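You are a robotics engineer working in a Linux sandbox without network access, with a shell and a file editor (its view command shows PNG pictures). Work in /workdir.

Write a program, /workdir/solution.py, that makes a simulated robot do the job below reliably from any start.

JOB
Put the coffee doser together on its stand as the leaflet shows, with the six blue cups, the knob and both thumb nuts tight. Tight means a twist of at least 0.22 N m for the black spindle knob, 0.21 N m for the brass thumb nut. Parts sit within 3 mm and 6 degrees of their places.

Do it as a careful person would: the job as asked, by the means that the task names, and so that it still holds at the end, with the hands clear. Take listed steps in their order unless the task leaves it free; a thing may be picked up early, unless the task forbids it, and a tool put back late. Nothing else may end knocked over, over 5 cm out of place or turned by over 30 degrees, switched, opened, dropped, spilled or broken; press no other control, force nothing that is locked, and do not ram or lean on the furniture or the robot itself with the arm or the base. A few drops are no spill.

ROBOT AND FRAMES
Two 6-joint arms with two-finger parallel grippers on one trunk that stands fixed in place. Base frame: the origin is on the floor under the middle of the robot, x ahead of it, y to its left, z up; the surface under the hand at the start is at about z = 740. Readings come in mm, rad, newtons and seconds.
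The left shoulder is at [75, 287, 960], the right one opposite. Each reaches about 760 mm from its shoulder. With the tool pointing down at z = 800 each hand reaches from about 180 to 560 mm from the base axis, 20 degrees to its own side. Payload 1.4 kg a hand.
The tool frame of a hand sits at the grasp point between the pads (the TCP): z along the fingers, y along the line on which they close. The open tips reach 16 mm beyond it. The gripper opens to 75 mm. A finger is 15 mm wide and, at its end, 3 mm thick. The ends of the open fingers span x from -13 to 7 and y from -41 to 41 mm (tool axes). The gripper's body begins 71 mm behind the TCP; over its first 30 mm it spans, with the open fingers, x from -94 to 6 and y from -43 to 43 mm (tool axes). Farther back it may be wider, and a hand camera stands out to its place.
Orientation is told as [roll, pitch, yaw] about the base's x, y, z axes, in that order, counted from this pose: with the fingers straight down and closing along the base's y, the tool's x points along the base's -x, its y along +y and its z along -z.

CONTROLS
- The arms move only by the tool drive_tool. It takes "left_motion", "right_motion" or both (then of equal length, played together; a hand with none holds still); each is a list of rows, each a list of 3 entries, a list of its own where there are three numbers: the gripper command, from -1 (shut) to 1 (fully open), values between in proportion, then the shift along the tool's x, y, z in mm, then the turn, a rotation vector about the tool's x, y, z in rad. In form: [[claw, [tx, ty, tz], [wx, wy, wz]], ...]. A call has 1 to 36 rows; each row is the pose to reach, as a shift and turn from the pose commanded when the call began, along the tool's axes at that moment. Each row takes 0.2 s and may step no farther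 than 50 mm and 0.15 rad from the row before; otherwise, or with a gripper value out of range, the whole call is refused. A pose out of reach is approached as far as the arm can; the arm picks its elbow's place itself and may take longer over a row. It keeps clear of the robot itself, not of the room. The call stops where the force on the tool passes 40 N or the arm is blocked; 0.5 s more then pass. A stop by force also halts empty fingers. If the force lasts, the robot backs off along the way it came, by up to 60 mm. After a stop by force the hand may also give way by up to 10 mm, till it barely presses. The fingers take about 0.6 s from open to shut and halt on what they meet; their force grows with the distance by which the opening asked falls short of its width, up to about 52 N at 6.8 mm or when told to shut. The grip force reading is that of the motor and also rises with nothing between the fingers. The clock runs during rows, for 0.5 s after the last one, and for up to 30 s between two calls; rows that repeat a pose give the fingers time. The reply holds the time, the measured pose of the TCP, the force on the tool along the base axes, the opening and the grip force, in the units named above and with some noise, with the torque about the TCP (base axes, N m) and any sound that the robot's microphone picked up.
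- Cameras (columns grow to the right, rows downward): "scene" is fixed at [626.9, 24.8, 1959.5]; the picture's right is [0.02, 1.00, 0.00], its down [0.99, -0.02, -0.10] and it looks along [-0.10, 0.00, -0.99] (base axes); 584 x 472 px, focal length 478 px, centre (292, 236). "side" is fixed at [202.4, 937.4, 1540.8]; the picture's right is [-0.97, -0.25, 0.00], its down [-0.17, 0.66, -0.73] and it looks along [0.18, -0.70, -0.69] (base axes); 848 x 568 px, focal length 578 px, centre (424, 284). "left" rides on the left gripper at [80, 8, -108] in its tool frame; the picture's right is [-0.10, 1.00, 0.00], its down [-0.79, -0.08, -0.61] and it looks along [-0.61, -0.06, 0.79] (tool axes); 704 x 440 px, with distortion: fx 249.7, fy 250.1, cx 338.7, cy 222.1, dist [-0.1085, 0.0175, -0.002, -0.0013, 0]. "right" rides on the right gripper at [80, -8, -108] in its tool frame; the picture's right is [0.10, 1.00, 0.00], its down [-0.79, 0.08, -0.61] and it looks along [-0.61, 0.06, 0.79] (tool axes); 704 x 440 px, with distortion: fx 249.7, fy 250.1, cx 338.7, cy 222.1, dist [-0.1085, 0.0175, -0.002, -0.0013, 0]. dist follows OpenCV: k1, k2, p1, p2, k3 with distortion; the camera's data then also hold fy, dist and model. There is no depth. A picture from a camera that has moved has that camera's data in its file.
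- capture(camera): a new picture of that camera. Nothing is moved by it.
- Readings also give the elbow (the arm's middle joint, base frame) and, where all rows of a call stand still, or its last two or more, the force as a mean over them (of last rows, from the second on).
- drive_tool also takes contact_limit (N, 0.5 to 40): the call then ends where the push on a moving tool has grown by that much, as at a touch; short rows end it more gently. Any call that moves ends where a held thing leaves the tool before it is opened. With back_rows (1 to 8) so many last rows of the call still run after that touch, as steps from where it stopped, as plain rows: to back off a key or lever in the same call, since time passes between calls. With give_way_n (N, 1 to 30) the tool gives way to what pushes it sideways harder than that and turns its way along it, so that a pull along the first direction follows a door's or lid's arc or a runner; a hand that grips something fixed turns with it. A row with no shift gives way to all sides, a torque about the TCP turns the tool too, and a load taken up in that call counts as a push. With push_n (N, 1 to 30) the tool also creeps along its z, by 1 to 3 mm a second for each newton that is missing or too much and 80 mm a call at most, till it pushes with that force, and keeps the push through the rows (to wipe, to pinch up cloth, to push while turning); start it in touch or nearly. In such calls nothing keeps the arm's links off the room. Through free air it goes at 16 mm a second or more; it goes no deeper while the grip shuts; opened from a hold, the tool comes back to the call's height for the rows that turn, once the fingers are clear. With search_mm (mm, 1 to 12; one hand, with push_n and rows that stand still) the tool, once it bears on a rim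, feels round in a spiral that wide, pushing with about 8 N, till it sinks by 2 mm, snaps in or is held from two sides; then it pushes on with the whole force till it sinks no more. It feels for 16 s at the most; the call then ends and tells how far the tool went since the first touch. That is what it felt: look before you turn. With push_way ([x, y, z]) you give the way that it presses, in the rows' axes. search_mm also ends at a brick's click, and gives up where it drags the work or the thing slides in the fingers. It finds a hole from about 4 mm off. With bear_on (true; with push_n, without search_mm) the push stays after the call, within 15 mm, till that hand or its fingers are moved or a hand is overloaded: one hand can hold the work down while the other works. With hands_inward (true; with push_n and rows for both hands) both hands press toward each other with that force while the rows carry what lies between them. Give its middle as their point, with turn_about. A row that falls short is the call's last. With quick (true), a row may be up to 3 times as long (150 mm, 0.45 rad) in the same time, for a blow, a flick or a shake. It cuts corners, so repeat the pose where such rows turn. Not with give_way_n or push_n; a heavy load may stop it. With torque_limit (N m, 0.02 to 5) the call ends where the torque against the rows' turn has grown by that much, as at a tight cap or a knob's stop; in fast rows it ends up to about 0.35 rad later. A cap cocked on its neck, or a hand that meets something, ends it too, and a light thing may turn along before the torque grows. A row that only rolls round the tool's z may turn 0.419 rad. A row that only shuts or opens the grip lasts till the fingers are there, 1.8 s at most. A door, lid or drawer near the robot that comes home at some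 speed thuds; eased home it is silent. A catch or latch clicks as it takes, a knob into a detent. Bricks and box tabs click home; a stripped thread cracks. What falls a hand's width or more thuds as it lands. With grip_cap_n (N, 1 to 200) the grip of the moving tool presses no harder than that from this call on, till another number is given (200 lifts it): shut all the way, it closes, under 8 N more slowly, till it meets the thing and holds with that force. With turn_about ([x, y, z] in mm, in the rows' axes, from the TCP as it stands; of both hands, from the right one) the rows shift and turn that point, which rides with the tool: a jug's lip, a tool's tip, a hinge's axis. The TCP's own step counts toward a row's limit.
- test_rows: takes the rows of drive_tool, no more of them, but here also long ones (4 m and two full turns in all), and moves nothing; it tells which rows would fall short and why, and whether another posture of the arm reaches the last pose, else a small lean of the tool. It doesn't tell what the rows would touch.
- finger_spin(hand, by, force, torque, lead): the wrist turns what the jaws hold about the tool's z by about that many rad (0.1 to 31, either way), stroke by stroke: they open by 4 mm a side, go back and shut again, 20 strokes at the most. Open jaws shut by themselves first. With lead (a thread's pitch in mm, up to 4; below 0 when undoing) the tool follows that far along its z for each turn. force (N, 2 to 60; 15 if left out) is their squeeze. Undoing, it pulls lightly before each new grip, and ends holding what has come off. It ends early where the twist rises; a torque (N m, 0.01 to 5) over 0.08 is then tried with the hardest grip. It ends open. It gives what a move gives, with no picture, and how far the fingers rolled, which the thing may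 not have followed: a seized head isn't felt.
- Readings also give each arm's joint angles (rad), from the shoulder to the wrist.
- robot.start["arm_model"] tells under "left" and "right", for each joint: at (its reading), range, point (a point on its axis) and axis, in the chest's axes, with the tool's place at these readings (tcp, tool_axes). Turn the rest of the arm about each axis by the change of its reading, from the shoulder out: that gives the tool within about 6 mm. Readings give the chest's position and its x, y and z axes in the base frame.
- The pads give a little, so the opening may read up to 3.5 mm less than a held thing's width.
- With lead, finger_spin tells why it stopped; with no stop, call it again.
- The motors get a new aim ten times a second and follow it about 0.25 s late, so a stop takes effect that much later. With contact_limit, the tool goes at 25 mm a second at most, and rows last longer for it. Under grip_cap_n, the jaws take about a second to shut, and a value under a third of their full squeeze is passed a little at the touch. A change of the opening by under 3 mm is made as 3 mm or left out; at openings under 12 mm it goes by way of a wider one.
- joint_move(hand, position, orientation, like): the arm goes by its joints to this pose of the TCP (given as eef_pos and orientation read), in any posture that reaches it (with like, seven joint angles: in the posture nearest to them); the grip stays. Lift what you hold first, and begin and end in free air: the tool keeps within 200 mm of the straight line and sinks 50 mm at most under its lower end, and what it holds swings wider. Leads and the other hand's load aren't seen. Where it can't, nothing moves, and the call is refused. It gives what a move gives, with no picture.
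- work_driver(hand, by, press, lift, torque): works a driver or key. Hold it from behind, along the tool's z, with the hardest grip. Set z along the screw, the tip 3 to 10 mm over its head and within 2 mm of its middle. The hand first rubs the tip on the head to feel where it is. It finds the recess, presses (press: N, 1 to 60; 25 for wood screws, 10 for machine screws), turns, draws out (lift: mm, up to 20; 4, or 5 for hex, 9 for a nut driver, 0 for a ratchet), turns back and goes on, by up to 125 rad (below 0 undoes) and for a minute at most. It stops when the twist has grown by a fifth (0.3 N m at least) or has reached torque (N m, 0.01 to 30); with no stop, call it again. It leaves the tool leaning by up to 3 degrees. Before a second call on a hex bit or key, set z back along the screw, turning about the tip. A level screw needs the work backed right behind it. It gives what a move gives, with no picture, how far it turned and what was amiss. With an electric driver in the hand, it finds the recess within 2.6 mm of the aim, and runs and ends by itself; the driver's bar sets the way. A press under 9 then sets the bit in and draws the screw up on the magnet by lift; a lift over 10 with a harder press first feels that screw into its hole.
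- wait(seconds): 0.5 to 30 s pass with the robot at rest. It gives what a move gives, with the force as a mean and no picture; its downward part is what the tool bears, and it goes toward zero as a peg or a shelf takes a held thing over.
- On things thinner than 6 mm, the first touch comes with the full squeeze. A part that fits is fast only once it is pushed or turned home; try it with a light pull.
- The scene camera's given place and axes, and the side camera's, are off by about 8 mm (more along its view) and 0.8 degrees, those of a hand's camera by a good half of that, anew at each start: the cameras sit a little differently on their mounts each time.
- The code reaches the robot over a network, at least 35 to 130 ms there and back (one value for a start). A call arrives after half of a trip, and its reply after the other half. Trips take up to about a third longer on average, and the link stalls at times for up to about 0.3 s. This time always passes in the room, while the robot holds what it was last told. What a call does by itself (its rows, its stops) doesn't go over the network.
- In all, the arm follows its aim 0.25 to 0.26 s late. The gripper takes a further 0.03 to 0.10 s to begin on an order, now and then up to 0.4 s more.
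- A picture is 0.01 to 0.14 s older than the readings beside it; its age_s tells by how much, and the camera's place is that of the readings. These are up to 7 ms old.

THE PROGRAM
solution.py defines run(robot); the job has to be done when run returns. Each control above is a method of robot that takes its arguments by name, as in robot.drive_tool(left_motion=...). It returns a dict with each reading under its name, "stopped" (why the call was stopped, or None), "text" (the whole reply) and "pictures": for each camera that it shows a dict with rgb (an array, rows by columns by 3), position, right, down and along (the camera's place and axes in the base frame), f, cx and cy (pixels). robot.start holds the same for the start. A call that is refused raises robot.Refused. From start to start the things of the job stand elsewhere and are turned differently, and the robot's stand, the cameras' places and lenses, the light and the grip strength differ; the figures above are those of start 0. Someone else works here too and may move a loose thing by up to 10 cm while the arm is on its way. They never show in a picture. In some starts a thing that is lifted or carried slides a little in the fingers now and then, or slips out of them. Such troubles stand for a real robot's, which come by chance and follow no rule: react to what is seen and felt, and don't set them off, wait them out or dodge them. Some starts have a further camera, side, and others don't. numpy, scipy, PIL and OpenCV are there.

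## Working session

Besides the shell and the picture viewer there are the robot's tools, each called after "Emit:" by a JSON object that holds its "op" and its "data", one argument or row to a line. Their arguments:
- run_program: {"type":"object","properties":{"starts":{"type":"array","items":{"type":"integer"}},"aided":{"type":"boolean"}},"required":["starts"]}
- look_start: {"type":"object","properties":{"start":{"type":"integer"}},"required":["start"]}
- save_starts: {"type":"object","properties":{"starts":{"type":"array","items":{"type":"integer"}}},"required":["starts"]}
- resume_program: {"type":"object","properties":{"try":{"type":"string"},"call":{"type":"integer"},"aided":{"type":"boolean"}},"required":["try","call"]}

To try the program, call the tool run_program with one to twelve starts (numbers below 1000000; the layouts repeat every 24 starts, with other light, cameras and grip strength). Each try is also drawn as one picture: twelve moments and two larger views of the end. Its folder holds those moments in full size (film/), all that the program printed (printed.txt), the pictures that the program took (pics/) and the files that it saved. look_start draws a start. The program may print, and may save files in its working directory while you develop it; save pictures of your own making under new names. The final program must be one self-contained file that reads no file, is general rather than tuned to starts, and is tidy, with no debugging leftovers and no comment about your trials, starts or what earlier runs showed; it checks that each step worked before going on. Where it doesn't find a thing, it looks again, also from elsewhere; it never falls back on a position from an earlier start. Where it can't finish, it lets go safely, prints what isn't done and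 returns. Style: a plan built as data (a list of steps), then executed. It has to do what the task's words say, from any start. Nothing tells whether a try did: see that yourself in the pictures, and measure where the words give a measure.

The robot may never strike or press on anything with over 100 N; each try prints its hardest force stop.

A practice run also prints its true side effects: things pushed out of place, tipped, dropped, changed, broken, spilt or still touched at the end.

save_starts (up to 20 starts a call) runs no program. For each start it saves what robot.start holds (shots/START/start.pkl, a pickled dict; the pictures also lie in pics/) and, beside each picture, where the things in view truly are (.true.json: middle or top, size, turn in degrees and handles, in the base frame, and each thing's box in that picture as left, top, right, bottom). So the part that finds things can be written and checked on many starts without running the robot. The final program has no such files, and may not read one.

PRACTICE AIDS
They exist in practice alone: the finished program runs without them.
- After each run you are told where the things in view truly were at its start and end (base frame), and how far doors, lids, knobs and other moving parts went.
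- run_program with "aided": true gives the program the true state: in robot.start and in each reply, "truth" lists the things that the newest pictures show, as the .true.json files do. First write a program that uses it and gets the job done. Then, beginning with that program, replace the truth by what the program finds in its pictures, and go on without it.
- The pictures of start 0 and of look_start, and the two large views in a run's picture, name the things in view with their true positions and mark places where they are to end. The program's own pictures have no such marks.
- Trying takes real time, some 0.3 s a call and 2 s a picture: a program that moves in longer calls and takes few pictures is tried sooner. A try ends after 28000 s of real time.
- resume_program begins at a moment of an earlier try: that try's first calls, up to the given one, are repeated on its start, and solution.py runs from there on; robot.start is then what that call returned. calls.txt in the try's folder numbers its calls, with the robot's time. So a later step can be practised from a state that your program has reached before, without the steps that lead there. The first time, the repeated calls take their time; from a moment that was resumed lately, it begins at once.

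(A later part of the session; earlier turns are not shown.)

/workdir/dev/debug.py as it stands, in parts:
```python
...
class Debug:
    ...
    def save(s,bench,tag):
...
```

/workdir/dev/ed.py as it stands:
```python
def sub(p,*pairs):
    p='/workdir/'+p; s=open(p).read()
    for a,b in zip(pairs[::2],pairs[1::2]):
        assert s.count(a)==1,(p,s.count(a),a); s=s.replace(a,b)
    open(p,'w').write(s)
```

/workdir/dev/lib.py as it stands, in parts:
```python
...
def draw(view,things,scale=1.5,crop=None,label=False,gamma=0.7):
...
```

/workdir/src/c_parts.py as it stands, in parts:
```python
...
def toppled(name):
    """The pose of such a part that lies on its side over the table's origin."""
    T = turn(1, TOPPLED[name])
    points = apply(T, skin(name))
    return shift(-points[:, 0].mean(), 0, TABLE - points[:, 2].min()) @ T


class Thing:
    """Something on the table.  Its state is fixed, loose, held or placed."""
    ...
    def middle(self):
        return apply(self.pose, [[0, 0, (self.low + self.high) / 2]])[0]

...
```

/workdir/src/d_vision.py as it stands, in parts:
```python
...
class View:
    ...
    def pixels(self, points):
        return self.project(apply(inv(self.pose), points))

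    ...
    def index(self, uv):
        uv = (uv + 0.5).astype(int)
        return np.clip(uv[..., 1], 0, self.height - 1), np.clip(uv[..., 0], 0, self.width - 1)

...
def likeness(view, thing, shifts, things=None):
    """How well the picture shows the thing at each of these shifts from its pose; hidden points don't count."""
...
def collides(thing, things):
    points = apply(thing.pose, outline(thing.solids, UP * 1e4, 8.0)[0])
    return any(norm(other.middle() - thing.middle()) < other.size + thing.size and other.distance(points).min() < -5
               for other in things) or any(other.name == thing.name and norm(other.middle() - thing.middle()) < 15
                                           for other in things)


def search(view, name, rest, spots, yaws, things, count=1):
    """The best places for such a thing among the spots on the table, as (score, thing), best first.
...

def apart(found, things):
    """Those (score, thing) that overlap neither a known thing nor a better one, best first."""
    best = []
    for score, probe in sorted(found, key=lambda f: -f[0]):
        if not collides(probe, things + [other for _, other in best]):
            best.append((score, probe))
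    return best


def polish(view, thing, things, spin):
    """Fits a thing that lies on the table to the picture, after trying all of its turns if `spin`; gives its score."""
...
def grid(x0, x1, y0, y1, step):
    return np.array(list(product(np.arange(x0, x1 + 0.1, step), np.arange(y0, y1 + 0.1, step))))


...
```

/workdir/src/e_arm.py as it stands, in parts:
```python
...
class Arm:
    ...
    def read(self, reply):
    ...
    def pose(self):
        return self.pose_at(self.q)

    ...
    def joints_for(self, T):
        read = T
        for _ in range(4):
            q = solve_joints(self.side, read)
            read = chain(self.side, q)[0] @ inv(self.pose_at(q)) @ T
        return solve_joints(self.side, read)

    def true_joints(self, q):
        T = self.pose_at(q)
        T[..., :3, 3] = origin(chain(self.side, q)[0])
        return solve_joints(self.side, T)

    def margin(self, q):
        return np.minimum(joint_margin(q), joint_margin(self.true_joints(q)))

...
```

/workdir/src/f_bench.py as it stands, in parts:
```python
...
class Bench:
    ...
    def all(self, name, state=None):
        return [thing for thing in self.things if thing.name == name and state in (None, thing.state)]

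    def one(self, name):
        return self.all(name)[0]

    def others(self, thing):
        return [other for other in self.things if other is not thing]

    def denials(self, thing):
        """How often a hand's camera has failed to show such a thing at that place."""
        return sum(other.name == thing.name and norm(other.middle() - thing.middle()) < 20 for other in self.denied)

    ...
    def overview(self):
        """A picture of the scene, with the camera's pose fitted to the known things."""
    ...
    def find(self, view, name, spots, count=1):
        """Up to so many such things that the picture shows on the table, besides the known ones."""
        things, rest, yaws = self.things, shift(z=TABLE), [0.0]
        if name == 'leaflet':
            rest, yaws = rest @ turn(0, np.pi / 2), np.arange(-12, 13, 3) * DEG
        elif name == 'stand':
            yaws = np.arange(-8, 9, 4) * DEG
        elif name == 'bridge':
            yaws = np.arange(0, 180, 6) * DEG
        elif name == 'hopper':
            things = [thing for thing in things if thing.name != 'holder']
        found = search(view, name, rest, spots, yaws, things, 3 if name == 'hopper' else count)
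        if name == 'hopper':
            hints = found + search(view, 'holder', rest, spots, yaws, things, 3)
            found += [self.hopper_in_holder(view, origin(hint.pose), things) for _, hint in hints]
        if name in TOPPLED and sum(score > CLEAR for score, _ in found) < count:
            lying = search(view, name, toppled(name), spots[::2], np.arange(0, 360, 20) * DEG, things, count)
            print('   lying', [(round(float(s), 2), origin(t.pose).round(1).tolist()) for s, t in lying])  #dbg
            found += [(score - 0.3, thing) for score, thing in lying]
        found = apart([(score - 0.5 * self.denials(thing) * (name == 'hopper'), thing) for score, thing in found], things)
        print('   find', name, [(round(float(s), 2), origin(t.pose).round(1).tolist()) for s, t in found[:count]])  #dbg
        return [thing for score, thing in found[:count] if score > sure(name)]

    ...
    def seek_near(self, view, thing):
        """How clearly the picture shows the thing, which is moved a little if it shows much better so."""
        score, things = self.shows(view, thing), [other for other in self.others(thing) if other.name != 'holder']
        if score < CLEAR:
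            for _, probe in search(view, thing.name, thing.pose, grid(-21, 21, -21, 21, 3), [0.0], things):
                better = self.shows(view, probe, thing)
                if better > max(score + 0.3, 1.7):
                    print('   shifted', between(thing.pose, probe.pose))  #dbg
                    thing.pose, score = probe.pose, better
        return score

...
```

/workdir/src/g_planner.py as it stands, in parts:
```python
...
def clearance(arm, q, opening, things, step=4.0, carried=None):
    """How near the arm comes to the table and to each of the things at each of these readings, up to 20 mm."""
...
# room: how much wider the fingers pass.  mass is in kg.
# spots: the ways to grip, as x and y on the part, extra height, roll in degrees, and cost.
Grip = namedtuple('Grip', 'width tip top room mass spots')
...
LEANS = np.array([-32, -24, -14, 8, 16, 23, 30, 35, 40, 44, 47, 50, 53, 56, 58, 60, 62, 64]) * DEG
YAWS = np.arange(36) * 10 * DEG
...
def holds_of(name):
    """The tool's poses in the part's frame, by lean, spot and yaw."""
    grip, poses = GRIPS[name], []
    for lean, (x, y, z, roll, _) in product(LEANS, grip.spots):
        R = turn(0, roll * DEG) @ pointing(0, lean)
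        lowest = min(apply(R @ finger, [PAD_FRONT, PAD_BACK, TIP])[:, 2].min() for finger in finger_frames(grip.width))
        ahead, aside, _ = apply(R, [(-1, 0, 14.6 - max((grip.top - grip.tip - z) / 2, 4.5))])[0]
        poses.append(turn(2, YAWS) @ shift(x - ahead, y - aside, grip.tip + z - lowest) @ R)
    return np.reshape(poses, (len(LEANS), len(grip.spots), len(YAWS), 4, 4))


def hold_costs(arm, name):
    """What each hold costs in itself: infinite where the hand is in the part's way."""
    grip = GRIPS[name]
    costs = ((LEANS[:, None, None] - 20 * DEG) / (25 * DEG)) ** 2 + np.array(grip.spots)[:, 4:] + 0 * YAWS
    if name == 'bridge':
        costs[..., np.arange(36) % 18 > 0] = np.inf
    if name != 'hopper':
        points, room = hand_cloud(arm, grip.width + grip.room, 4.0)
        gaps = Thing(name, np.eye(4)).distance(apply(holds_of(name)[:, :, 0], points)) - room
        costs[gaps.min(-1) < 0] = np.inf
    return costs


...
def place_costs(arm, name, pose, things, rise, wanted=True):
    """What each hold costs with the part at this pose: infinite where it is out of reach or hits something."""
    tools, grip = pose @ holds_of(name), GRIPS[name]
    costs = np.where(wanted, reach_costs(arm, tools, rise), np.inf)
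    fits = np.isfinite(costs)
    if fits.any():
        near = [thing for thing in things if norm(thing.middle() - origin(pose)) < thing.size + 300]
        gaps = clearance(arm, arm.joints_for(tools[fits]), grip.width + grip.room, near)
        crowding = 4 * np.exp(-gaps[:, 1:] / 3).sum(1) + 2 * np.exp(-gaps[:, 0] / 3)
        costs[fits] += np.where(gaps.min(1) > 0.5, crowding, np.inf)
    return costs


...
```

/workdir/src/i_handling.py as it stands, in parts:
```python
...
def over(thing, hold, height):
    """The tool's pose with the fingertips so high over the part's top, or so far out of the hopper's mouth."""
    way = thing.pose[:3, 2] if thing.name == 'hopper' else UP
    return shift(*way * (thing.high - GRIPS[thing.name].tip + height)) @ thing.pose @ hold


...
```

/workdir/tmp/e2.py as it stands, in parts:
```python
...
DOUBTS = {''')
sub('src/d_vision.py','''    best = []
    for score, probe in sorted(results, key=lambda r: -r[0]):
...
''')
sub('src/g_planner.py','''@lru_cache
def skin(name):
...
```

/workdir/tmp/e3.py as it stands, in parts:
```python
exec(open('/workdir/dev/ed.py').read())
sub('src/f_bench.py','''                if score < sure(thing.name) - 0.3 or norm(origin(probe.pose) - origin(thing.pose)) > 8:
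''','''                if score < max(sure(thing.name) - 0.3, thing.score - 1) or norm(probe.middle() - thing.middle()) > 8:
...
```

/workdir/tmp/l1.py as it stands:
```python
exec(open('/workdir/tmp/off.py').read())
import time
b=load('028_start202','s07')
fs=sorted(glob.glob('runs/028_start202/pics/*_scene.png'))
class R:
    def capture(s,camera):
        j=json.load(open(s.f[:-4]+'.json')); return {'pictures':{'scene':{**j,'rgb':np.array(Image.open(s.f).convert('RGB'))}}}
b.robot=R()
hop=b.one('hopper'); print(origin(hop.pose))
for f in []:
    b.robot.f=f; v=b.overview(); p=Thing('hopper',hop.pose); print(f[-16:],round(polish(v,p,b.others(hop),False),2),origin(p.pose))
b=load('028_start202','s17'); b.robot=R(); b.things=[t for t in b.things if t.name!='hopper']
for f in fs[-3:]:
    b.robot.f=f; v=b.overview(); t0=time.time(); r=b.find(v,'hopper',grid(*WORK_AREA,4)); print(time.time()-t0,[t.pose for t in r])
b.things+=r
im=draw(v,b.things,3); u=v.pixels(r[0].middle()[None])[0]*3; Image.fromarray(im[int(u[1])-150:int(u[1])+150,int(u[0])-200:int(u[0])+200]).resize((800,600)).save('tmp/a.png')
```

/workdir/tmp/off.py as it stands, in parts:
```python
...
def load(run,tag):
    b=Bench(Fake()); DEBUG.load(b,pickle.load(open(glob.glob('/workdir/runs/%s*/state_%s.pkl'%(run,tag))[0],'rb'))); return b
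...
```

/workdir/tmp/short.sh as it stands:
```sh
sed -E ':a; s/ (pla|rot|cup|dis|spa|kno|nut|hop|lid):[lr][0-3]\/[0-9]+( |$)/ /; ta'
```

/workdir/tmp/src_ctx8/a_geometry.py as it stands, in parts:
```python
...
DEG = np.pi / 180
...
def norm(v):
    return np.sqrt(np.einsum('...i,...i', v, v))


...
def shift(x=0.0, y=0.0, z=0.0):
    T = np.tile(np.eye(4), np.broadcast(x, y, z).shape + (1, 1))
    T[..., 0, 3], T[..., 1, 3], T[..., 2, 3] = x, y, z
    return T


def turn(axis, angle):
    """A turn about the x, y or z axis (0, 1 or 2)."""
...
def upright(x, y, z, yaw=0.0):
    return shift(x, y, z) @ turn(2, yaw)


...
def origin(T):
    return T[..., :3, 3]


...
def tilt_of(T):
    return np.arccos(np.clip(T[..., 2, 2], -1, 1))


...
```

View /workdir/tmp/a.png

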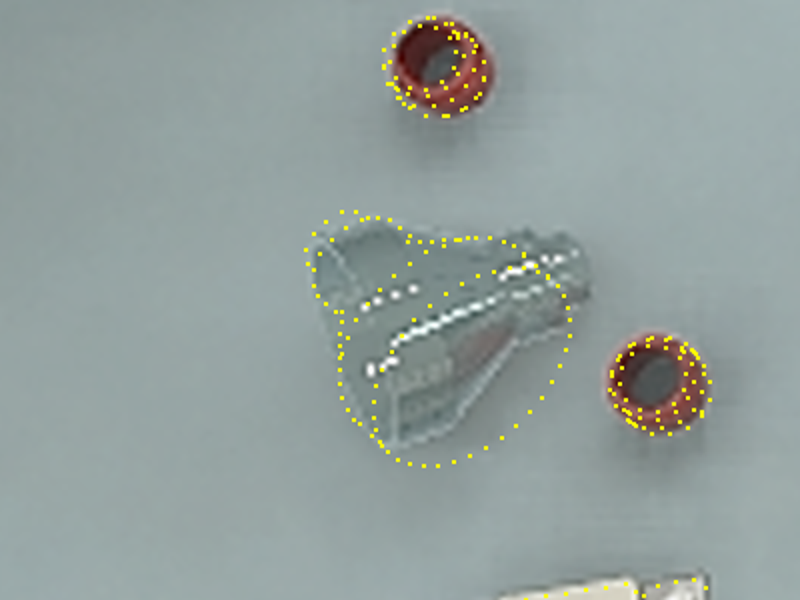

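```bash
cd /workdir; cat > tmp/l2.py <<'EOF'
exec(open('/workdir/tmp/off.py').read())
fs=sorted(glob.glob('runs/028_start202/pics/*_scene.png'))
class R:
    def capture(s,camera):
        j=json.load(open(s.f[:-4]+'.json')); return {'pictures':{'scene':{**j,'rgb':np.array(Image.open(s.f).convert('RGB'))}}}
b=load('028_start202','s17'); b.robot=R(); b.things=[t for t in b.things if t.name!='hopper']
b.robot.f=fs[-1]; v=b.overview()
res=[]
for yaw in range(0,360,20):
    p=Thing('hopper',upright(449,-306,0,yaw*DEG)@toppled('hopper')); sh=np.c_[grid(-40,40,-40,40,4),np.zeros(441)]
    sc=likeness(v,p,sh); p.pose=shift(*sh[sc.argmax()])@p.pose; s=polish(v,p,b.things,False); res.append((s,p)); print(yaw,sc.max().round(2),round(s,2),p.middle(),collides(p,b.things))
p=max(res,key=lambda r:r[0])[1]
im=draw(v,b.things+[p],3); u=v.pixels(p.middle()[None])[0]*3; Image.fromarray(im[int(u[1])-150:int(u[1])+150,int(u[0])-200:int(u[0])+200]).resize((800,600)).save('tmp/a.png')
EOF
python3 tmp/l2.py
```

```text
0 1.22 1.22 [ 409.59 -307.14  768.77] False
20 1.41 1.46 [ 431.6  -314.6   768.77] False
40 1.89 1.91 [ 433.37 -321.46  768.77] False
60 1.68 1.72 [ 435.59 -315.61  768.77] False
80 1.31 1.36 [ 446.6  -339.77  768.77] False
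100 1.38 1.41 [ 457.09 -341.19  768.77] False
120 1.54 1.4 [ 464.59 -334.57  768.77] False
140 1.5 1.38 [ 464.36 -323.85  768.77] False
160 1.59 1.55 [ 459.39 -318.9   768.77] False
180 1.46 1.31 [ 456.73 -325.58  768.77] False
200 1.26 1.11 [ 435.5  -297.45  768.77] False
220 1.2 1.13 [ 470.56 -284.1   768.77] False
240 1.24 1.26 [ 455.99 -315.07  768.77] False
260 1.46 1.55 [ 450.75 -304.13  768.77] False
280 1.82 1.95 [ 443.05 -299.24  768.77] False
300 1.79 1.83 [ 442.34 -295.33  768.77] False
320 1.39 1.52 [ 430.42 -293.26  768.77] False
340 1.29 1.27 [ 433.62 -301.78  768.77] False
```

View /workdir/tmp/a.png

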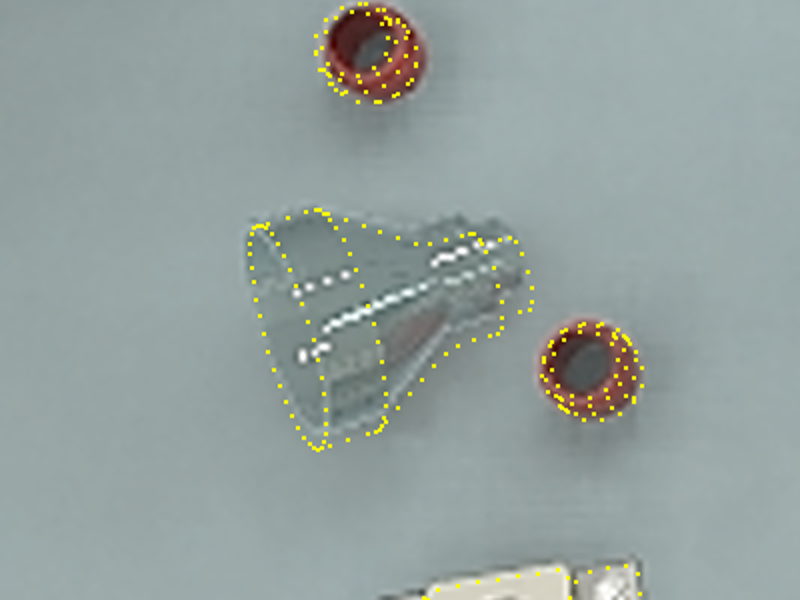

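```bash
cd /workdir; sed -i 's/range(0,360,20)/range(270,312,4)/; s/grid(-40,40,-40,40,4),np.zeros(441)/grid(-20,20,-20,20,2),np.zeros(441)/' tmp/l2.py; python3 tmp/l2.py
```

```text
270 1.58 1.7 [ 445.81 -301.87  768.77] False
274 1.71 1.71 [ 444.96 -300.9   768.77] False
278 1.86 1.86 [ 444.42 -299.72  768.77] False
282 1.95 1.99 [ 442.08 -299.13  768.77] False
286 2.11 2.02 [ 439.02 -299.62  768.77] False
290 2.05 2.03 [ 439.1  -299.61  768.77] False
294 1.98 2.13 [ 439.33 -299.33  768.77] False
298 1.85 1.88 [ 438.67 -295.91  768.77] False
302 1.78 1.74 [ 438.03 -295.32  768.77] False
306 1.61 1.61 [ 442.51 -295.24  768.77] False
310 1.51 1.66 [ 441.18 -296.27  768.77] False
```

View /workdir/tmp/a.png

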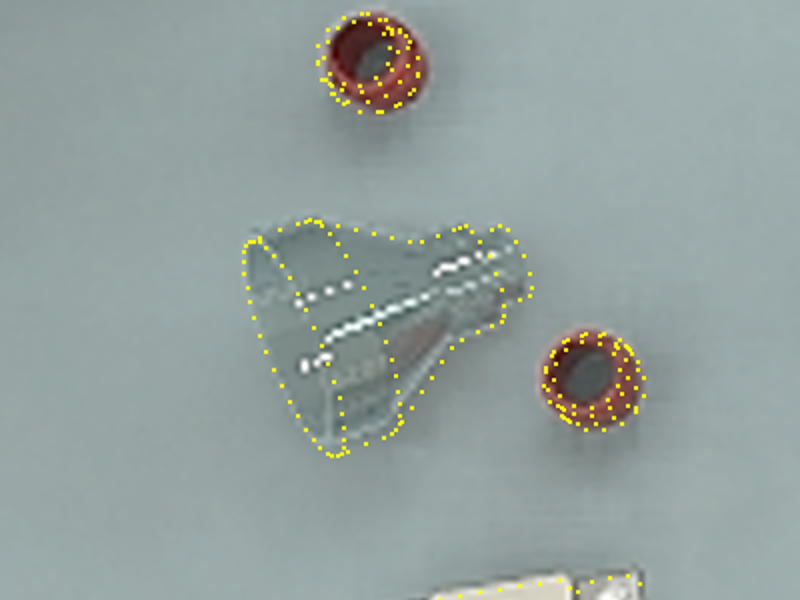

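```bash
cd /workdir; cat > tmp/e4.py <<'EOF'
exec(open('/workdir/dev/ed.py').read())
sub('src/d_vision.py','''def apart(found''','''def search_near(view, thing, things):
    """Searches close to where the thing is thought to be, and at all headings if it has fallen over."""
    x, y, _ = thing.middle()
    yaws = np.arange(0, 360, 6) * DEG if tilt_of(thing.pose) > 30 * DEG else [0.0]
    return search(view, thing.name, shift(-x, -y) @ thing.pose, (x, y) + grid(-27, 27, -27, 27, 3), yaws, things)


def apart(found''')
sub('src/f_bench.py','''search(view, thing.name, thing.pose, grid(-21, 21, -21, 21, 3), [0.0], things):''','''search_near(view, thing, things):''',
'''            print('   lying', [(round(float(s), 2), origin(t.pose).round(1).tolist()) for s, t in lying])  #dbg
            found += [(score - 0.3, thing) for score, thing in lying]
''','''            found += [(score - 0.3, thing) for _, rough in lying for score, thing in search_near(view, rough, things)]
''','''norm(other.middle() - thing.middle()) < 20 for other in self.denied)''','''norm(origin(other.pose - thing.pose)) < 20 for other in self.denied)''',
'''origin(t.pose).round(1).tolist()) for s, t in found[:count]])''','''origin(t.pose).round(1).tolist(), round(tilt_of(t.pose) / DEG)) for s, t in found[:count]])''')
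EOF
python3 tmp/e4.py; python3 tmp/l1.py; cat tmp/p7.py; cat > tmp/d1.py <<'EOF'
exec(open('/workdir/tmp/off.py').read())
b=load('028_start202','s17')
part=b.all('nut','loose')[0]; print(origin(part.pose),origin(b.one('stand').pose))
for arm in b.arms:
    tools=part.pose@holds_of('nut'); q=arm.joints_for(tools); m=arm.margin(q); own=hold_costs(arm,'nut')
    ok=(m>0.0)&np.isfinite(own); print(arm.hand,ok.sum(),m.max())
    th=b.others(part)
    gaps=clearance(arm,q[ok],37.6,th); idx=np.argwhere(ok)
    order=np.argsort(-np.minimum(gaps.min(1)/100,m[ok]-0.03))[:12]
    for i in order:
        l,s,y=idx[i]; print('lean %.0f spot %d yaw %.0f margin %.3f'%(LEANS[l]/DEG,s,YAWS[y]/DEG,m[ok][i]),'q',q[ok][i],'true q3 %.2f'%arm.true_joints(q[ok][i])[2],[(n,round(g,1)) for n,g in zip(['table']+[t.name for t in th],gaps[i]) if g<4])
EOF
python3 tmp/d1.py
```

```text
[ 448.85 -330.68  740.  ]
   find hopper [(1.79, [427.1, -262.8, 752.5], 67)]
7.962158918380737 [array([[   0.12,    0.95,    0.29,  427.07],
       [  -0.37,    0.31,   -0.88, -262.81],
       [  -0.92,    0.  ,    0.39,  752.49],
       [   0.  ,    0.  ,    0.  ,    1.  ]])]
   find hopper [(1.73, [427.6, -262.6, 752.5], 67)]
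7.755476236343384 [array([[   0.12,    0.95,    0.27,  427.57],
       [  -0.37,    0.3 ,   -0.88, -262.57],
       [  -0.92,   -0.  ,    0.39,  752.49],
       [   0.  ,    0.  ,    0.  ,    1.  ]])]
   find hopper [(1.74, [427.7, -262.6, 752.5], 67)]
7.824808835983276 [array([[   0.11,    0.96,    0.27,  427.67],
       [  -0.37,    0.29,   -0.88, -262.59],
       [  -0.92,   -0.  ,    0.39,  752.49],
       [   0.  ,    0.  ,    0.  ,    1.  ]])]
exec(open('/workdir/tmp/scn.py').read())
for s,name,x in ((10,'nut',680),(18,'knob',702),(18,'lid',784)):
    b=Bench(Fake(s)); b.things=[Thing(n,p) for n,p in LAY[s]]
    t=[t for t in b.all(name) if abs(t.pose[0,3]-x)<3][0]; things=[b.one('stand'),b.one('leaflet')]
    t.pose=shift(*origin(t.pose))
    print(s,name,origin(t.pose),'stand',origin(things[0].pose),'leaflet',origin(things[1].pose))
    g=GRIPS[name]; H=holds_of(name); rows=[]
    for a in b.arms:
        T=t.pose@H; q=a.joints_for(T); m=a.margin(q); m2=a.margin(a.joints_for(shift(z=25)@T)); own=hold_costs(a,name)
        for i in zip(*np.nonzero((m>-0.03))):
            gaps=clearance(a,q[i][None],g.width+g.room,things)[0]
            rows.append((min(gaps.min()/100,m[i]),a.hand,LEANS[i[0]]/DEG,i[1],wrap(YAWS[i[2]])/DEG,m[i],m2[i],own[i],gaps,q[i]))
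    rows.sort(key=lambda r:-r[0])
    for r in rows[:8]: print('  %s lean %.0f spot %d yaw %.0f margin %.2f %.2f own %.1f'%r[1:8],r[8],r[9])
[673.07  26.54 740.  ] [508.54   8.42 740.  ]
left 167 0.46262154225257196
lean 50 spot 2 yaw 310 margin 0.012 q [ 0.34  1.42  0.56  0.34  1.19 -0.3 ] true q3 0.44 [('stand', np.float64(3.0)), ('bridge', np.float64(-4.8)), ('nut', np.float64(-4.5))]
lean 56 spot 2 yaw 300 margin 0.043 q [ 0.3   1.43  0.59  0.27  0.99 -0.42] true q3 0.49 [('table', np.float64(-0.8)), ('bridge', np.float64(-4.9)), ('nut', np.float64(3.6))]
lean 56 spot 1 yaw 300 margin 0.042 q [ 0.3   1.44  0.59  0.26  0.99 -0.42] true q3 0.49 [('table', np.float64(-2.8)), ('bridge', np.float64(-5.4)), ('nut', np.float64(2.7))]
lean 50 spot 1 yaw 310 margin 0.011 q [ 0.34  1.43  0.56  0.33  1.19 -0.3 ] true q3 0.44 [('stand', np.float64(1.4)), ('bridge', np.float64(-5.1)), ('nut', np.float64(-6.5))]
lean 58 spot 2 yaw 300 margin 0.116 q [ 0.3   1.4   0.68  0.17  0.97 -0.4 ] true q3 0.61 [('table', np.float64(-6.6)), ('bridge', np.float64(-5.4)), ('nut', np.float64(1.6))]
lean 56 spot 0 yaw 300 margin 0.025 q [ 0.3   1.45  0.57  0.27  0.99 -0.42] true q3 0.46 [('table', np.float64(-5.8)), ('bridge', np.float64(-7.4)), ('nut', np.float64(0.6))]
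lean 50 spot 2 yaw 320 margin 0.154 q [ 0.37  1.34  0.74  0.19  1.34 -0.16] true q3 0.68 [('stand', np.float64(-2.2)), ('bridge', np.float64(-8.2)), ('nut', np.float64(-8.3)), ('spacer', np.float64(-1.8))]
lean 53 spot 2 yaw 310 margin 0.146 q [ 0.34  1.36  0.73  0.18  1.17 -0.29] true q3 0.66 [('stand', np.float64(-3.3)), ('bridge', np.float64(-8.3)), ('nut', np.float64(-8.1))]
lean 58 spot 1 yaw 300 margin 0.115 q [ 0.3   1.41  0.68  0.17  0.97 -0.4 ] true q3 0.61 [('table', np.float64(-8.6)), ('bridge', np.float64(-5.2)), ('nut', np.float64(0.3))]
lean 47 spot 0 yaw 340 margin 0.077 q [0.44 1.38 0.64 0.28 1.65 0.11] true q3 0.55 [('table', np.float64(3.5)), ('stand', np.float64(-8.1)), ('plate', np.float64(-3.7)), ('disc', np.float64(-1.6)), ('rotor', np.float64(-0.5)), ('bridge', np.float64(-8.6)), ('cup', np.float64(-2.8)), ('nut', np.float64(-0.7))]
lean 47 spot 0 yaw 330 margin 0.075 q [ 0.41  1.38  0.64  0.28  1.5  -0.03] true q3 0.54 [('table', np.float64(3.5)), ('stand', np.float64(-7.9)), ('bridge', np.float64(-8.7)), ('nut', np.float64(-3.4)), ('spacer', np.float64(-8.7))]
lean 50 spot 2 yaw 340 margin 0.204 q [0.44 1.3  0.81 0.13 1.66 0.11] true q3 0.76 [('stand', np.float64(-8.8)), ('plate', np.float64(-4.5)), ('disc', np.float64(-2.9)), ('rotor', np.float64(-1.0)), ('bridge', np.float64(-8.8)), ('cup', np.float64(3.3)), ('cup', np.float64(-5.9)), ('nut', np.float64(-4.5))]
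right 96 0.3547480911893149
lean 56 spot 2 yaw 50 margin 0.013 q [ 0.42  1.43  0.61  0.14  1.21 -0.27] true q3 0.44 [('table', np.float64(-1.6)), ('stand', np.float64(-6.4)), ('disc', np.float64(2.3)), ('bridge', np.float64(-7.4))]
lean 56 spot 1 yaw 50 margin 0.011 q [ 0.42  1.43  0.61  0.13  1.21 -0.27] true q3 0.44 [('table', np.float64(-3.6)), ('stand', np.float64(-6.7)), ('disc', np.float64(2.2)), ('rotor', np.float64(3.7)), ('bridge', np.float64(-8.8))]
lean 53 spot 1 yaw 40 margin 0.011 q [ 0.45  1.42  0.62  0.16  1.39 -0.15] true q3 0.44 [('stand', np.float64(-9.5)), ('plate', np.float64(3.4)), ('disc', np.float64(-3.9)), ('rotor', np.float64(0.9)), ('bridge', np.float64(-8.6)), ('cup', np.float64(-5.6)), ('spacer', np.float64(2.8))]
lean 56 spot 2 yaw 40 margin 0.150 q [ 0.45  1.36  0.77  0.01  1.38 -0.14] true q3 0.67 [('table', np.float64(-1.6)), ('stand', np.float64(-9.9)), ('plate', np.float64(1.0)), ('disc', np.float64(-5.6)), ('rotor', np.float64(-2.0)), ('bridge', np.float64(-8.8)), ('cup', np.float64(-6.1)), ('spacer', np.float64(3.1))]
lean 53 spot 2 yaw 40 margin 0.012 q [ 0.45  1.41  0.62  0.16  1.39 -0.15] true q3 0.44 [('stand', np.float64(-9.5)), ('disc', np.float64(-1.9)), ('rotor', np.float64(2.6)), ('bridge', np.float64(-10.3)), ('cup', np.float64(-5.6)), ('spacer', np.float64(2.2))]
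lean 56 spot 1 yaw 40 margin 0.150 q [ 0.45  1.36  0.77  0.01  1.38 -0.14] true q3 0.67 [('table', np.float64(-3.6)), ('stand', np.float64(-9.9)), ('plate', np.float64(0.7)), ('disc', np.float64(-3.9)), ('rotor', np.float64(-2.6)), ('bridge', np.float64(-10.8)), ('cup', np.float64(-6.1)), ('spacer', np.float64(3.2))]
lean 58 spot 2 yaw 50 margin 0.107 q [ 0.41  1.39  0.71  0.04  1.2  -0.26] true q3 0.60 [('table', np.float64(-7.5)), ('stand', np.float64(-10.3)), ('plate', np.float64(3.8)), ('disc', np.float64(2.0)), ('rotor', np.float64(2.3)), ('bridge', np.float64(-11.9))]
lean 56 spot 1 yaw 30 margin 0.191 q [ 0.49  1.34  0.83 -0.04  1.55 -0.02] true q3 0.74 [('table', np.float64(-3.6)), ('stand', np.float64(-12.3)), ('plate', np.float64(-7.9)), ('disc', np.float64(-6.7)), ('rotor', np.float64(-8.3)), ('bridge', np.float64(-10.9)), ('cup', np.float64(-4.0)), ('cup', np.float64(-9.0))]
lean 58 spot 2 yaw 40 margin 0.208 q [ 0.45  1.33  0.85 -0.07  1.37 -0.13] true q3 0.77 [('table', np.float64(-7.5)), ('stand', np.float64(-9.9)), ('plate', np.float64(-0.4)), ('disc', np.float64(-5.8)), ('rotor', np.float64(-3.7)), ('bridge', np.float64(-13.1)), ('cup', np.float64(-6.1)), ('spacer', np.float64(3.1))]
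lean 58 spot 2 yaw 30 margin 0.243 q [ 0.49  1.31  0.9  -0.12  1.55 -0.02] true q3 0.83 [('table', np.float64(-7.5)), ('stand', np.float64(-10.7)), ('plate', np.float64(-6.8)), ('disc', np.float64(-9.3)), ('rotor', np.float64(-5.3)), ('bridge', np.float64(-13.2)), ('cup', np.float64(-4.3)), ('cup', np.float64(-9.4))]
lean 58 spot 1 yaw 50 margin 0.106 q [ 0.41  1.4   0.71  0.04  1.2  -0.26] true q3 0.60 [('table', np.float64(-9.5)), ('stand', np.float64(-12.2)), ('plate', np.float64(2.4)), ('disc', np.float64(1.8)), ('rotor', np.float64(0.3)), ('bridge', np.float64(-13.8)), ('spacer', np.float64(3.5))]
lean 56 spot 0 yaw 40 margin 0.137 q [ 0.45  1.38  0.75  0.01  1.38 -0.14] true q3 0.65 [('table', np.float64(-6.6)), ('stand', np.float64(-9.3)), ('plate', np.float64(0.2)), ('disc', np.float64(-5.8)), ('rotor', np.float64(-1.9)), ('bridge', np.float64(-13.8)), ('cup', np.float64(-5.9))]
```

```bash
cd /workdir; sed -i "s/'s17'/'ready'/; s/^part=b.all('nut','loose')\[0\]/part=max(b.all('nut','loose'),key=lambda t:t.pose[0,3])/; s/(n,round(g,1))/(n,round(float(g),1))/" tmp/d1.py; python3 tmp/d1.py; head -30 runs/028_start202/log.txt | cut -c1-200 | tail -12; grep -n "\*\* pick" runs/028_start202/log.txt | head -4
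```

```text
[673.14  26.63 740.  ] [508.54   8.42 740.  ]
left 158 0.4597440123986377
lean 56 spot 2 yaw 300 margin 0.026 q [ 0.3   1.45  0.55  0.29  0.99 -0.42] true q3 0.46 [('table', -0.8)]
lean 50 spot 2 yaw 320 margin 0.148 q [ 0.37  1.35  0.73  0.2   1.34 -0.16] true q3 0.67 [('stand', -2.1)]
lean 50 spot 1 yaw 320 margin 0.148 q [ 0.37  1.35  0.73  0.2   1.34 -0.16] true q3 0.67 [('stand', -2.6)]
lean 56 spot 1 yaw 300 margin 0.024 q [ 0.3   1.46  0.55  0.28  0.99 -0.42] true q3 0.46 [('table', -2.8)]
lean 53 spot 2 yaw 310 margin 0.139 q [ 0.34  1.37  0.71  0.19  1.16 -0.29] true q3 0.65 [('stand', -3.3)]
lean 53 spot 1 yaw 310 margin 0.138 q [ 0.34  1.37  0.71  0.19  1.16 -0.29] true q3 0.65 [('stand', -3.8)]
lean 50 spot 0 yaw 320 margin 0.137 q [ 0.37  1.36  0.71  0.2   1.34 -0.16] true q3 0.65 [('table', 3.5), ('stand', -4.3)]
lean 53 spot 0 yaw 310 margin 0.127 q [ 0.34  1.38  0.69  0.19  1.16 -0.29] true q3 0.63 [('table', 3.0), ('stand', -4.8)]
lean 50 spot 1 yaw 330 margin 0.198 q [ 0.41  1.31  0.8   0.13  1.49 -0.02] true q3 0.75 [('stand', -5.5)]
lean 50 spot 2 yaw 330 margin 0.198 q [ 0.41  1.31  0.8   0.14  1.49 -0.02] true q3 0.75 [('stand', -5.5)]
lean 56 spot 0 yaw 300 margin 0.004 q [ 0.3   1.47  0.53  0.29  0.99 -0.42] true q3 0.43 [('table', -5.8)]
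lean 56 spot 2 yaw 310 margin 0.221 q [ 0.33  1.32  0.83  0.06  1.14 -0.27] true q3 0.79 [('table', -0.8), ('stand', -6.1)]
right 91 0.3503598885280131
lean 56 spot 0 yaw 40 margin 0.127 q [ 0.45  1.38  0.75  0.01  1.38 -0.14] true q3 0.63 [('table', -6.6), ('stand', -9.2)]
lean 58 spot 1 yaw 40 margin 0.199 q [ 0.45  1.34  0.84 -0.08  1.37 -0.14] true q3 0.75 [('table', -9.5), ('stand', -8.7)]
lean 58 spot 2 yaw 40 margin 0.200 q [ 0.45  1.33  0.85 -0.08  1.37 -0.14] true q3 0.75 [('table', -7.5), ('stand', -9.9)]
lean 56 spot 1 yaw 40 margin 0.140 q [ 0.45  1.36  0.77  0.01  1.38 -0.14] true q3 0.65 [('table', -3.6), ('stand', -9.9)]
lean 56 spot 2 yaw 40 margin 0.141 q [ 0.45  1.36  0.77  0.01  1.38 -0.14] true q3 0.65 [('table', -1.6), ('stand', -9.9)]
lean 58 spot 2 yaw 50 margin 0.095 q [ 0.41  1.4   0.71  0.04  1.2  -0.26] true q3 0.58 [('table', -7.5), ('stand', -10.3)]
lean 56 spot 0 yaw 30 margin 0.171 q [ 0.48  1.35  0.81 -0.03  1.55 -0.02] true q3 0.71 [('table', -6.6), ('stand', -10.8)]
lean 58 spot 2 yaw 30 margin 0.237 q [ 0.48  1.31  0.9  -0.12  1.55 -0.02] true q3 0.81 [('table', -7.5), ('stand', -10.8)]
lean 58 spot 1 yaw 30 margin 0.236 q [ 0.48  1.32  0.89 -0.12  1.55 -0.02] true q3 0.81 [('table', -9.5), ('stand', -10.8)]
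lean 58 spot 1 yaw 50 margin 0.093 q [ 0.41  1.4   0.71  0.04  1.2  -0.26] true q3 0.58 [('table', -9.5), ('stand', -12.1)]
lean 56 spot 1 yaw 30 margin 0.183 q [ 0.48  1.34  0.82 -0.04  1.55 -0.02] true q3 0.72 [('table', -3.6), ('stand', -12.3)]
lean 58 spot 0 yaw 40 margin 0.188 q [ 0.45  1.35  0.83 -0.08  1.37 -0.14] true q3 0.73 [('table', -12.5), ('stand', -10.7)]
   look#14 r d [-0.8 -0.1  0.2] [ 0.8 -3.4 -3. ] sta0.74
   look#16 r d [ 0.5  0.9 -0.3] [-0.5  0.5 -0.3] sta0.75
   look#18 r d [ 0.2  0.2 -0.2] [ 0.  -3.1 -0.5] sta0.75
   look#20 r d [-0.6 -0.1  0.1] [ 0.1  0.5 -0.3] sta0.72
   mount [ 0.1 -0.8  0.3  0.6 -2.2  3.4]
   look#25 l d [-4.6 10.9  0.5] [  6.3   9.5 -52.3] sta0.70
   look#27 l d [-0.9  2.3 -2.6] [ 2.9 -1.8  3.5] sta0.65
   look#29 l d [ 0.3  0.7 -0.1] [ 6.5  3.7 -3.7] sta0.68
   look#31 l d [-0.6 -1.5 -2. ] [-0.2 -3.3  3.9] sta0.72
   look#33 l d [ 0.1  0.2 -0.5] [-2.3 -3.3  0.7] sta0.68
   look#35 l d [ 0.2 -0.9 -0.5] [-2.6 -0.5 -0.3] sta0.67
   look#37 l d [0.5 0.5 0.3] [ 1.2 -0.9 -0.3] sta0.70
33:** pick plate [569.6 259.8 740. ] left cost 0.8 lean 30 yaw -17 -> -30 [-5.   2.9 27.8] to [508.5   8.4 785. ] tilt 0 t 104
72:** pick rotor [364.4 224.  740. ] left cost 0.7 lean 30 yaw -18 -> -30 [-2.3  1.3 29.3] to [508.5   8.4 795. ] tilt 0 t 189
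96:** pick cup [281.7 -82.4 740. ] left cost 1.9 lean 30 yaw -60 -> -10 [-1.7  3.  32.3] to [560.5   8.2 795. ] tilt 0 t 240
112:** pick cup [379.  -21.1 740. ] left cost 0.8 lean 30 yaw -30 -> -40 [-3.   1.7 32.3] to [534.8  53.3 795. ] tilt 0 t 276
```

```bash
cd /workdir; cat > tmp/e5.py <<'EOF'
exec(open('/workdir/dev/ed.py').read())
s=open('/workdir/src/g_planner.py').read()
a=s.index("# spots: the ways"); b=s.index("LEANS = ")
s=s[:a]+'''# spots: the ways to grip, each at x and y on the part, so much higher, and with a roll and an extra yaw in degrees.
Grip = namedtuple('Grip', 'width tip top room mass spots')
Spot = namedtuple('Spot', 'cost x y z roll yaw', defaults=(0,) * 6)


def heights(*extra, yaws=(0,)):
    """Spots round the part's axis: the usual one, and higher ones at a rising cost."""
    return [Spot()] + [Spot((k + 1) ** 2, z=z, yaw=yaw) for k, z in enumerate(extra) for yaw in (yaws if k else (0,))]


FINE = (0, 3.3, 6.7)
GRIPS = {
    'plate': Grip(26.0, 12.5, 22.0, 9, 0.26, heights()),
    'rotor': Grip(37.8, 14.0, 36.0, 9, 0.33, heights()),
    'cup': Grip(32.8, 17.0, 36.0, 8, 0.02, heights(10, 18)),
    'disc': Grip(31.4, 9.5, 24.0, 9, 0.26, heights()),
    'spacer': Grip(21.2, 20.0, 45.0, 9, 0.02, heights(13)),
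    'knob': Grip(39.0, 7.0, 21.0, 11, 0.03, heights(4, 7.5, yaws=FINE)),
    'bridge': Grip(46.2, 2.5, 12.0, 8, 0.3, [Spot(abs(x) / 25 + abs(roll) / 4, x=x, roll=roll)
                                              for x in (-45, -32, -20, 20) for roll in (-4, 0, 4)]),
    'nut': Grip(27.6, 3.5, 15.0, 10, 0.05, heights(3, 5, yaws=FINE)),
    'hopper': Grip(3.0, 68.0, 84.0, 17, 0.05, [Spot(y=39), Spot(y=-39)]),
    'lid': Grip(22.4, 15.0, 31.0, 10, 0.05, heights(6, 9.5, yaws=FINE)),
}
'''+s[b:]
open('/workdir/src/g_planner.py','w').write(s)
sub('src/g_planner.py','for lean, (x, y, z, roll, _) in product','for lean, (_, x, y, z, roll, yaw) in product','turn(2, YAWS) @ shift(x - ahead','turn(2, YAWS + yaw * DEG) @ shift(x - ahead',
'np.array(grip.spots)[:, 4:]','np.array(grip.spots)[:, :1]',
'''        crowding = 4 * np.exp(-gaps[:, 1:] / 3).sum(1) + 2 * np.exp(-gaps[:, 0] / 3)
        costs[fits] += np.where(gaps.min(1) > 0.5, crowding, np.inf)
''','''        crowding = 4 * np.exp(-gaps[:, 1:] / 3).sum(1) + 2 * np.exp(-gaps[:, 0] / 3) - 3 * np.minimum(gaps.min(1), 0)
        limits = [-2.5] + [-2.5 if thing.state == 'fixed' else 0.5 for thing in near]
        costs[fits] += np.where((gaps > limits).all(1), crowding, np.inf)
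''')
EOF
python3 tmp/e5.py; python3 dev/build.py dev/debug.py tmp/full.py; (python3 tmp/p5.py -0.06 "[10,18,19,5]" | sh tmp/short.sh > tmp/o1.txt &  python3 tmp/p5.py 0.03 "[10,18,19,20]" | sh tmp/short.sh > tmp/o2.txt; wait); cat tmp/o1.txt tmp/o2.txt
```

```text
10 95s nut:l15/50>(620,530) | [l110/40] bri:r8/53~4,40 [l120/44] [r110/44] 
18 72s kno:l20/50>(375,530) | [l110/47] bri:r14/53~16,40 [l110/50] [r90/56] lid:r19/62
19 122s | cup:l4/56 cup:r5/47 kno:l5/24 [l130/16] bri:l5/23~0,37 [l130/16] nut:l9/53 [l130/30] 
5 62s spa:l3/47>(620,530) | [l110/40] bri:r8/53~4,40 [l120/44] [r110/44] 
10 102s nut:l9/50>(410,530) | [l120/40] bri:r7/53~0,28 [l120/40] [r120/40] 
18 75s kno:l12/47>(375,530) | [l110/40] bri:r13/53~12,40 [l110/44] [r90/50] lid:r8/60
19 126s | cup:l4/53 cup:r5/47 kno:l5/24 [l130/16] bri:r5/40~0,27 [l130/16] nut:l9/53 [l130/23] 
20 47s | [l130/23] bri:l7/35~4,38 [l130/30] !!nut none [l100/44] hop:l4/62 
```

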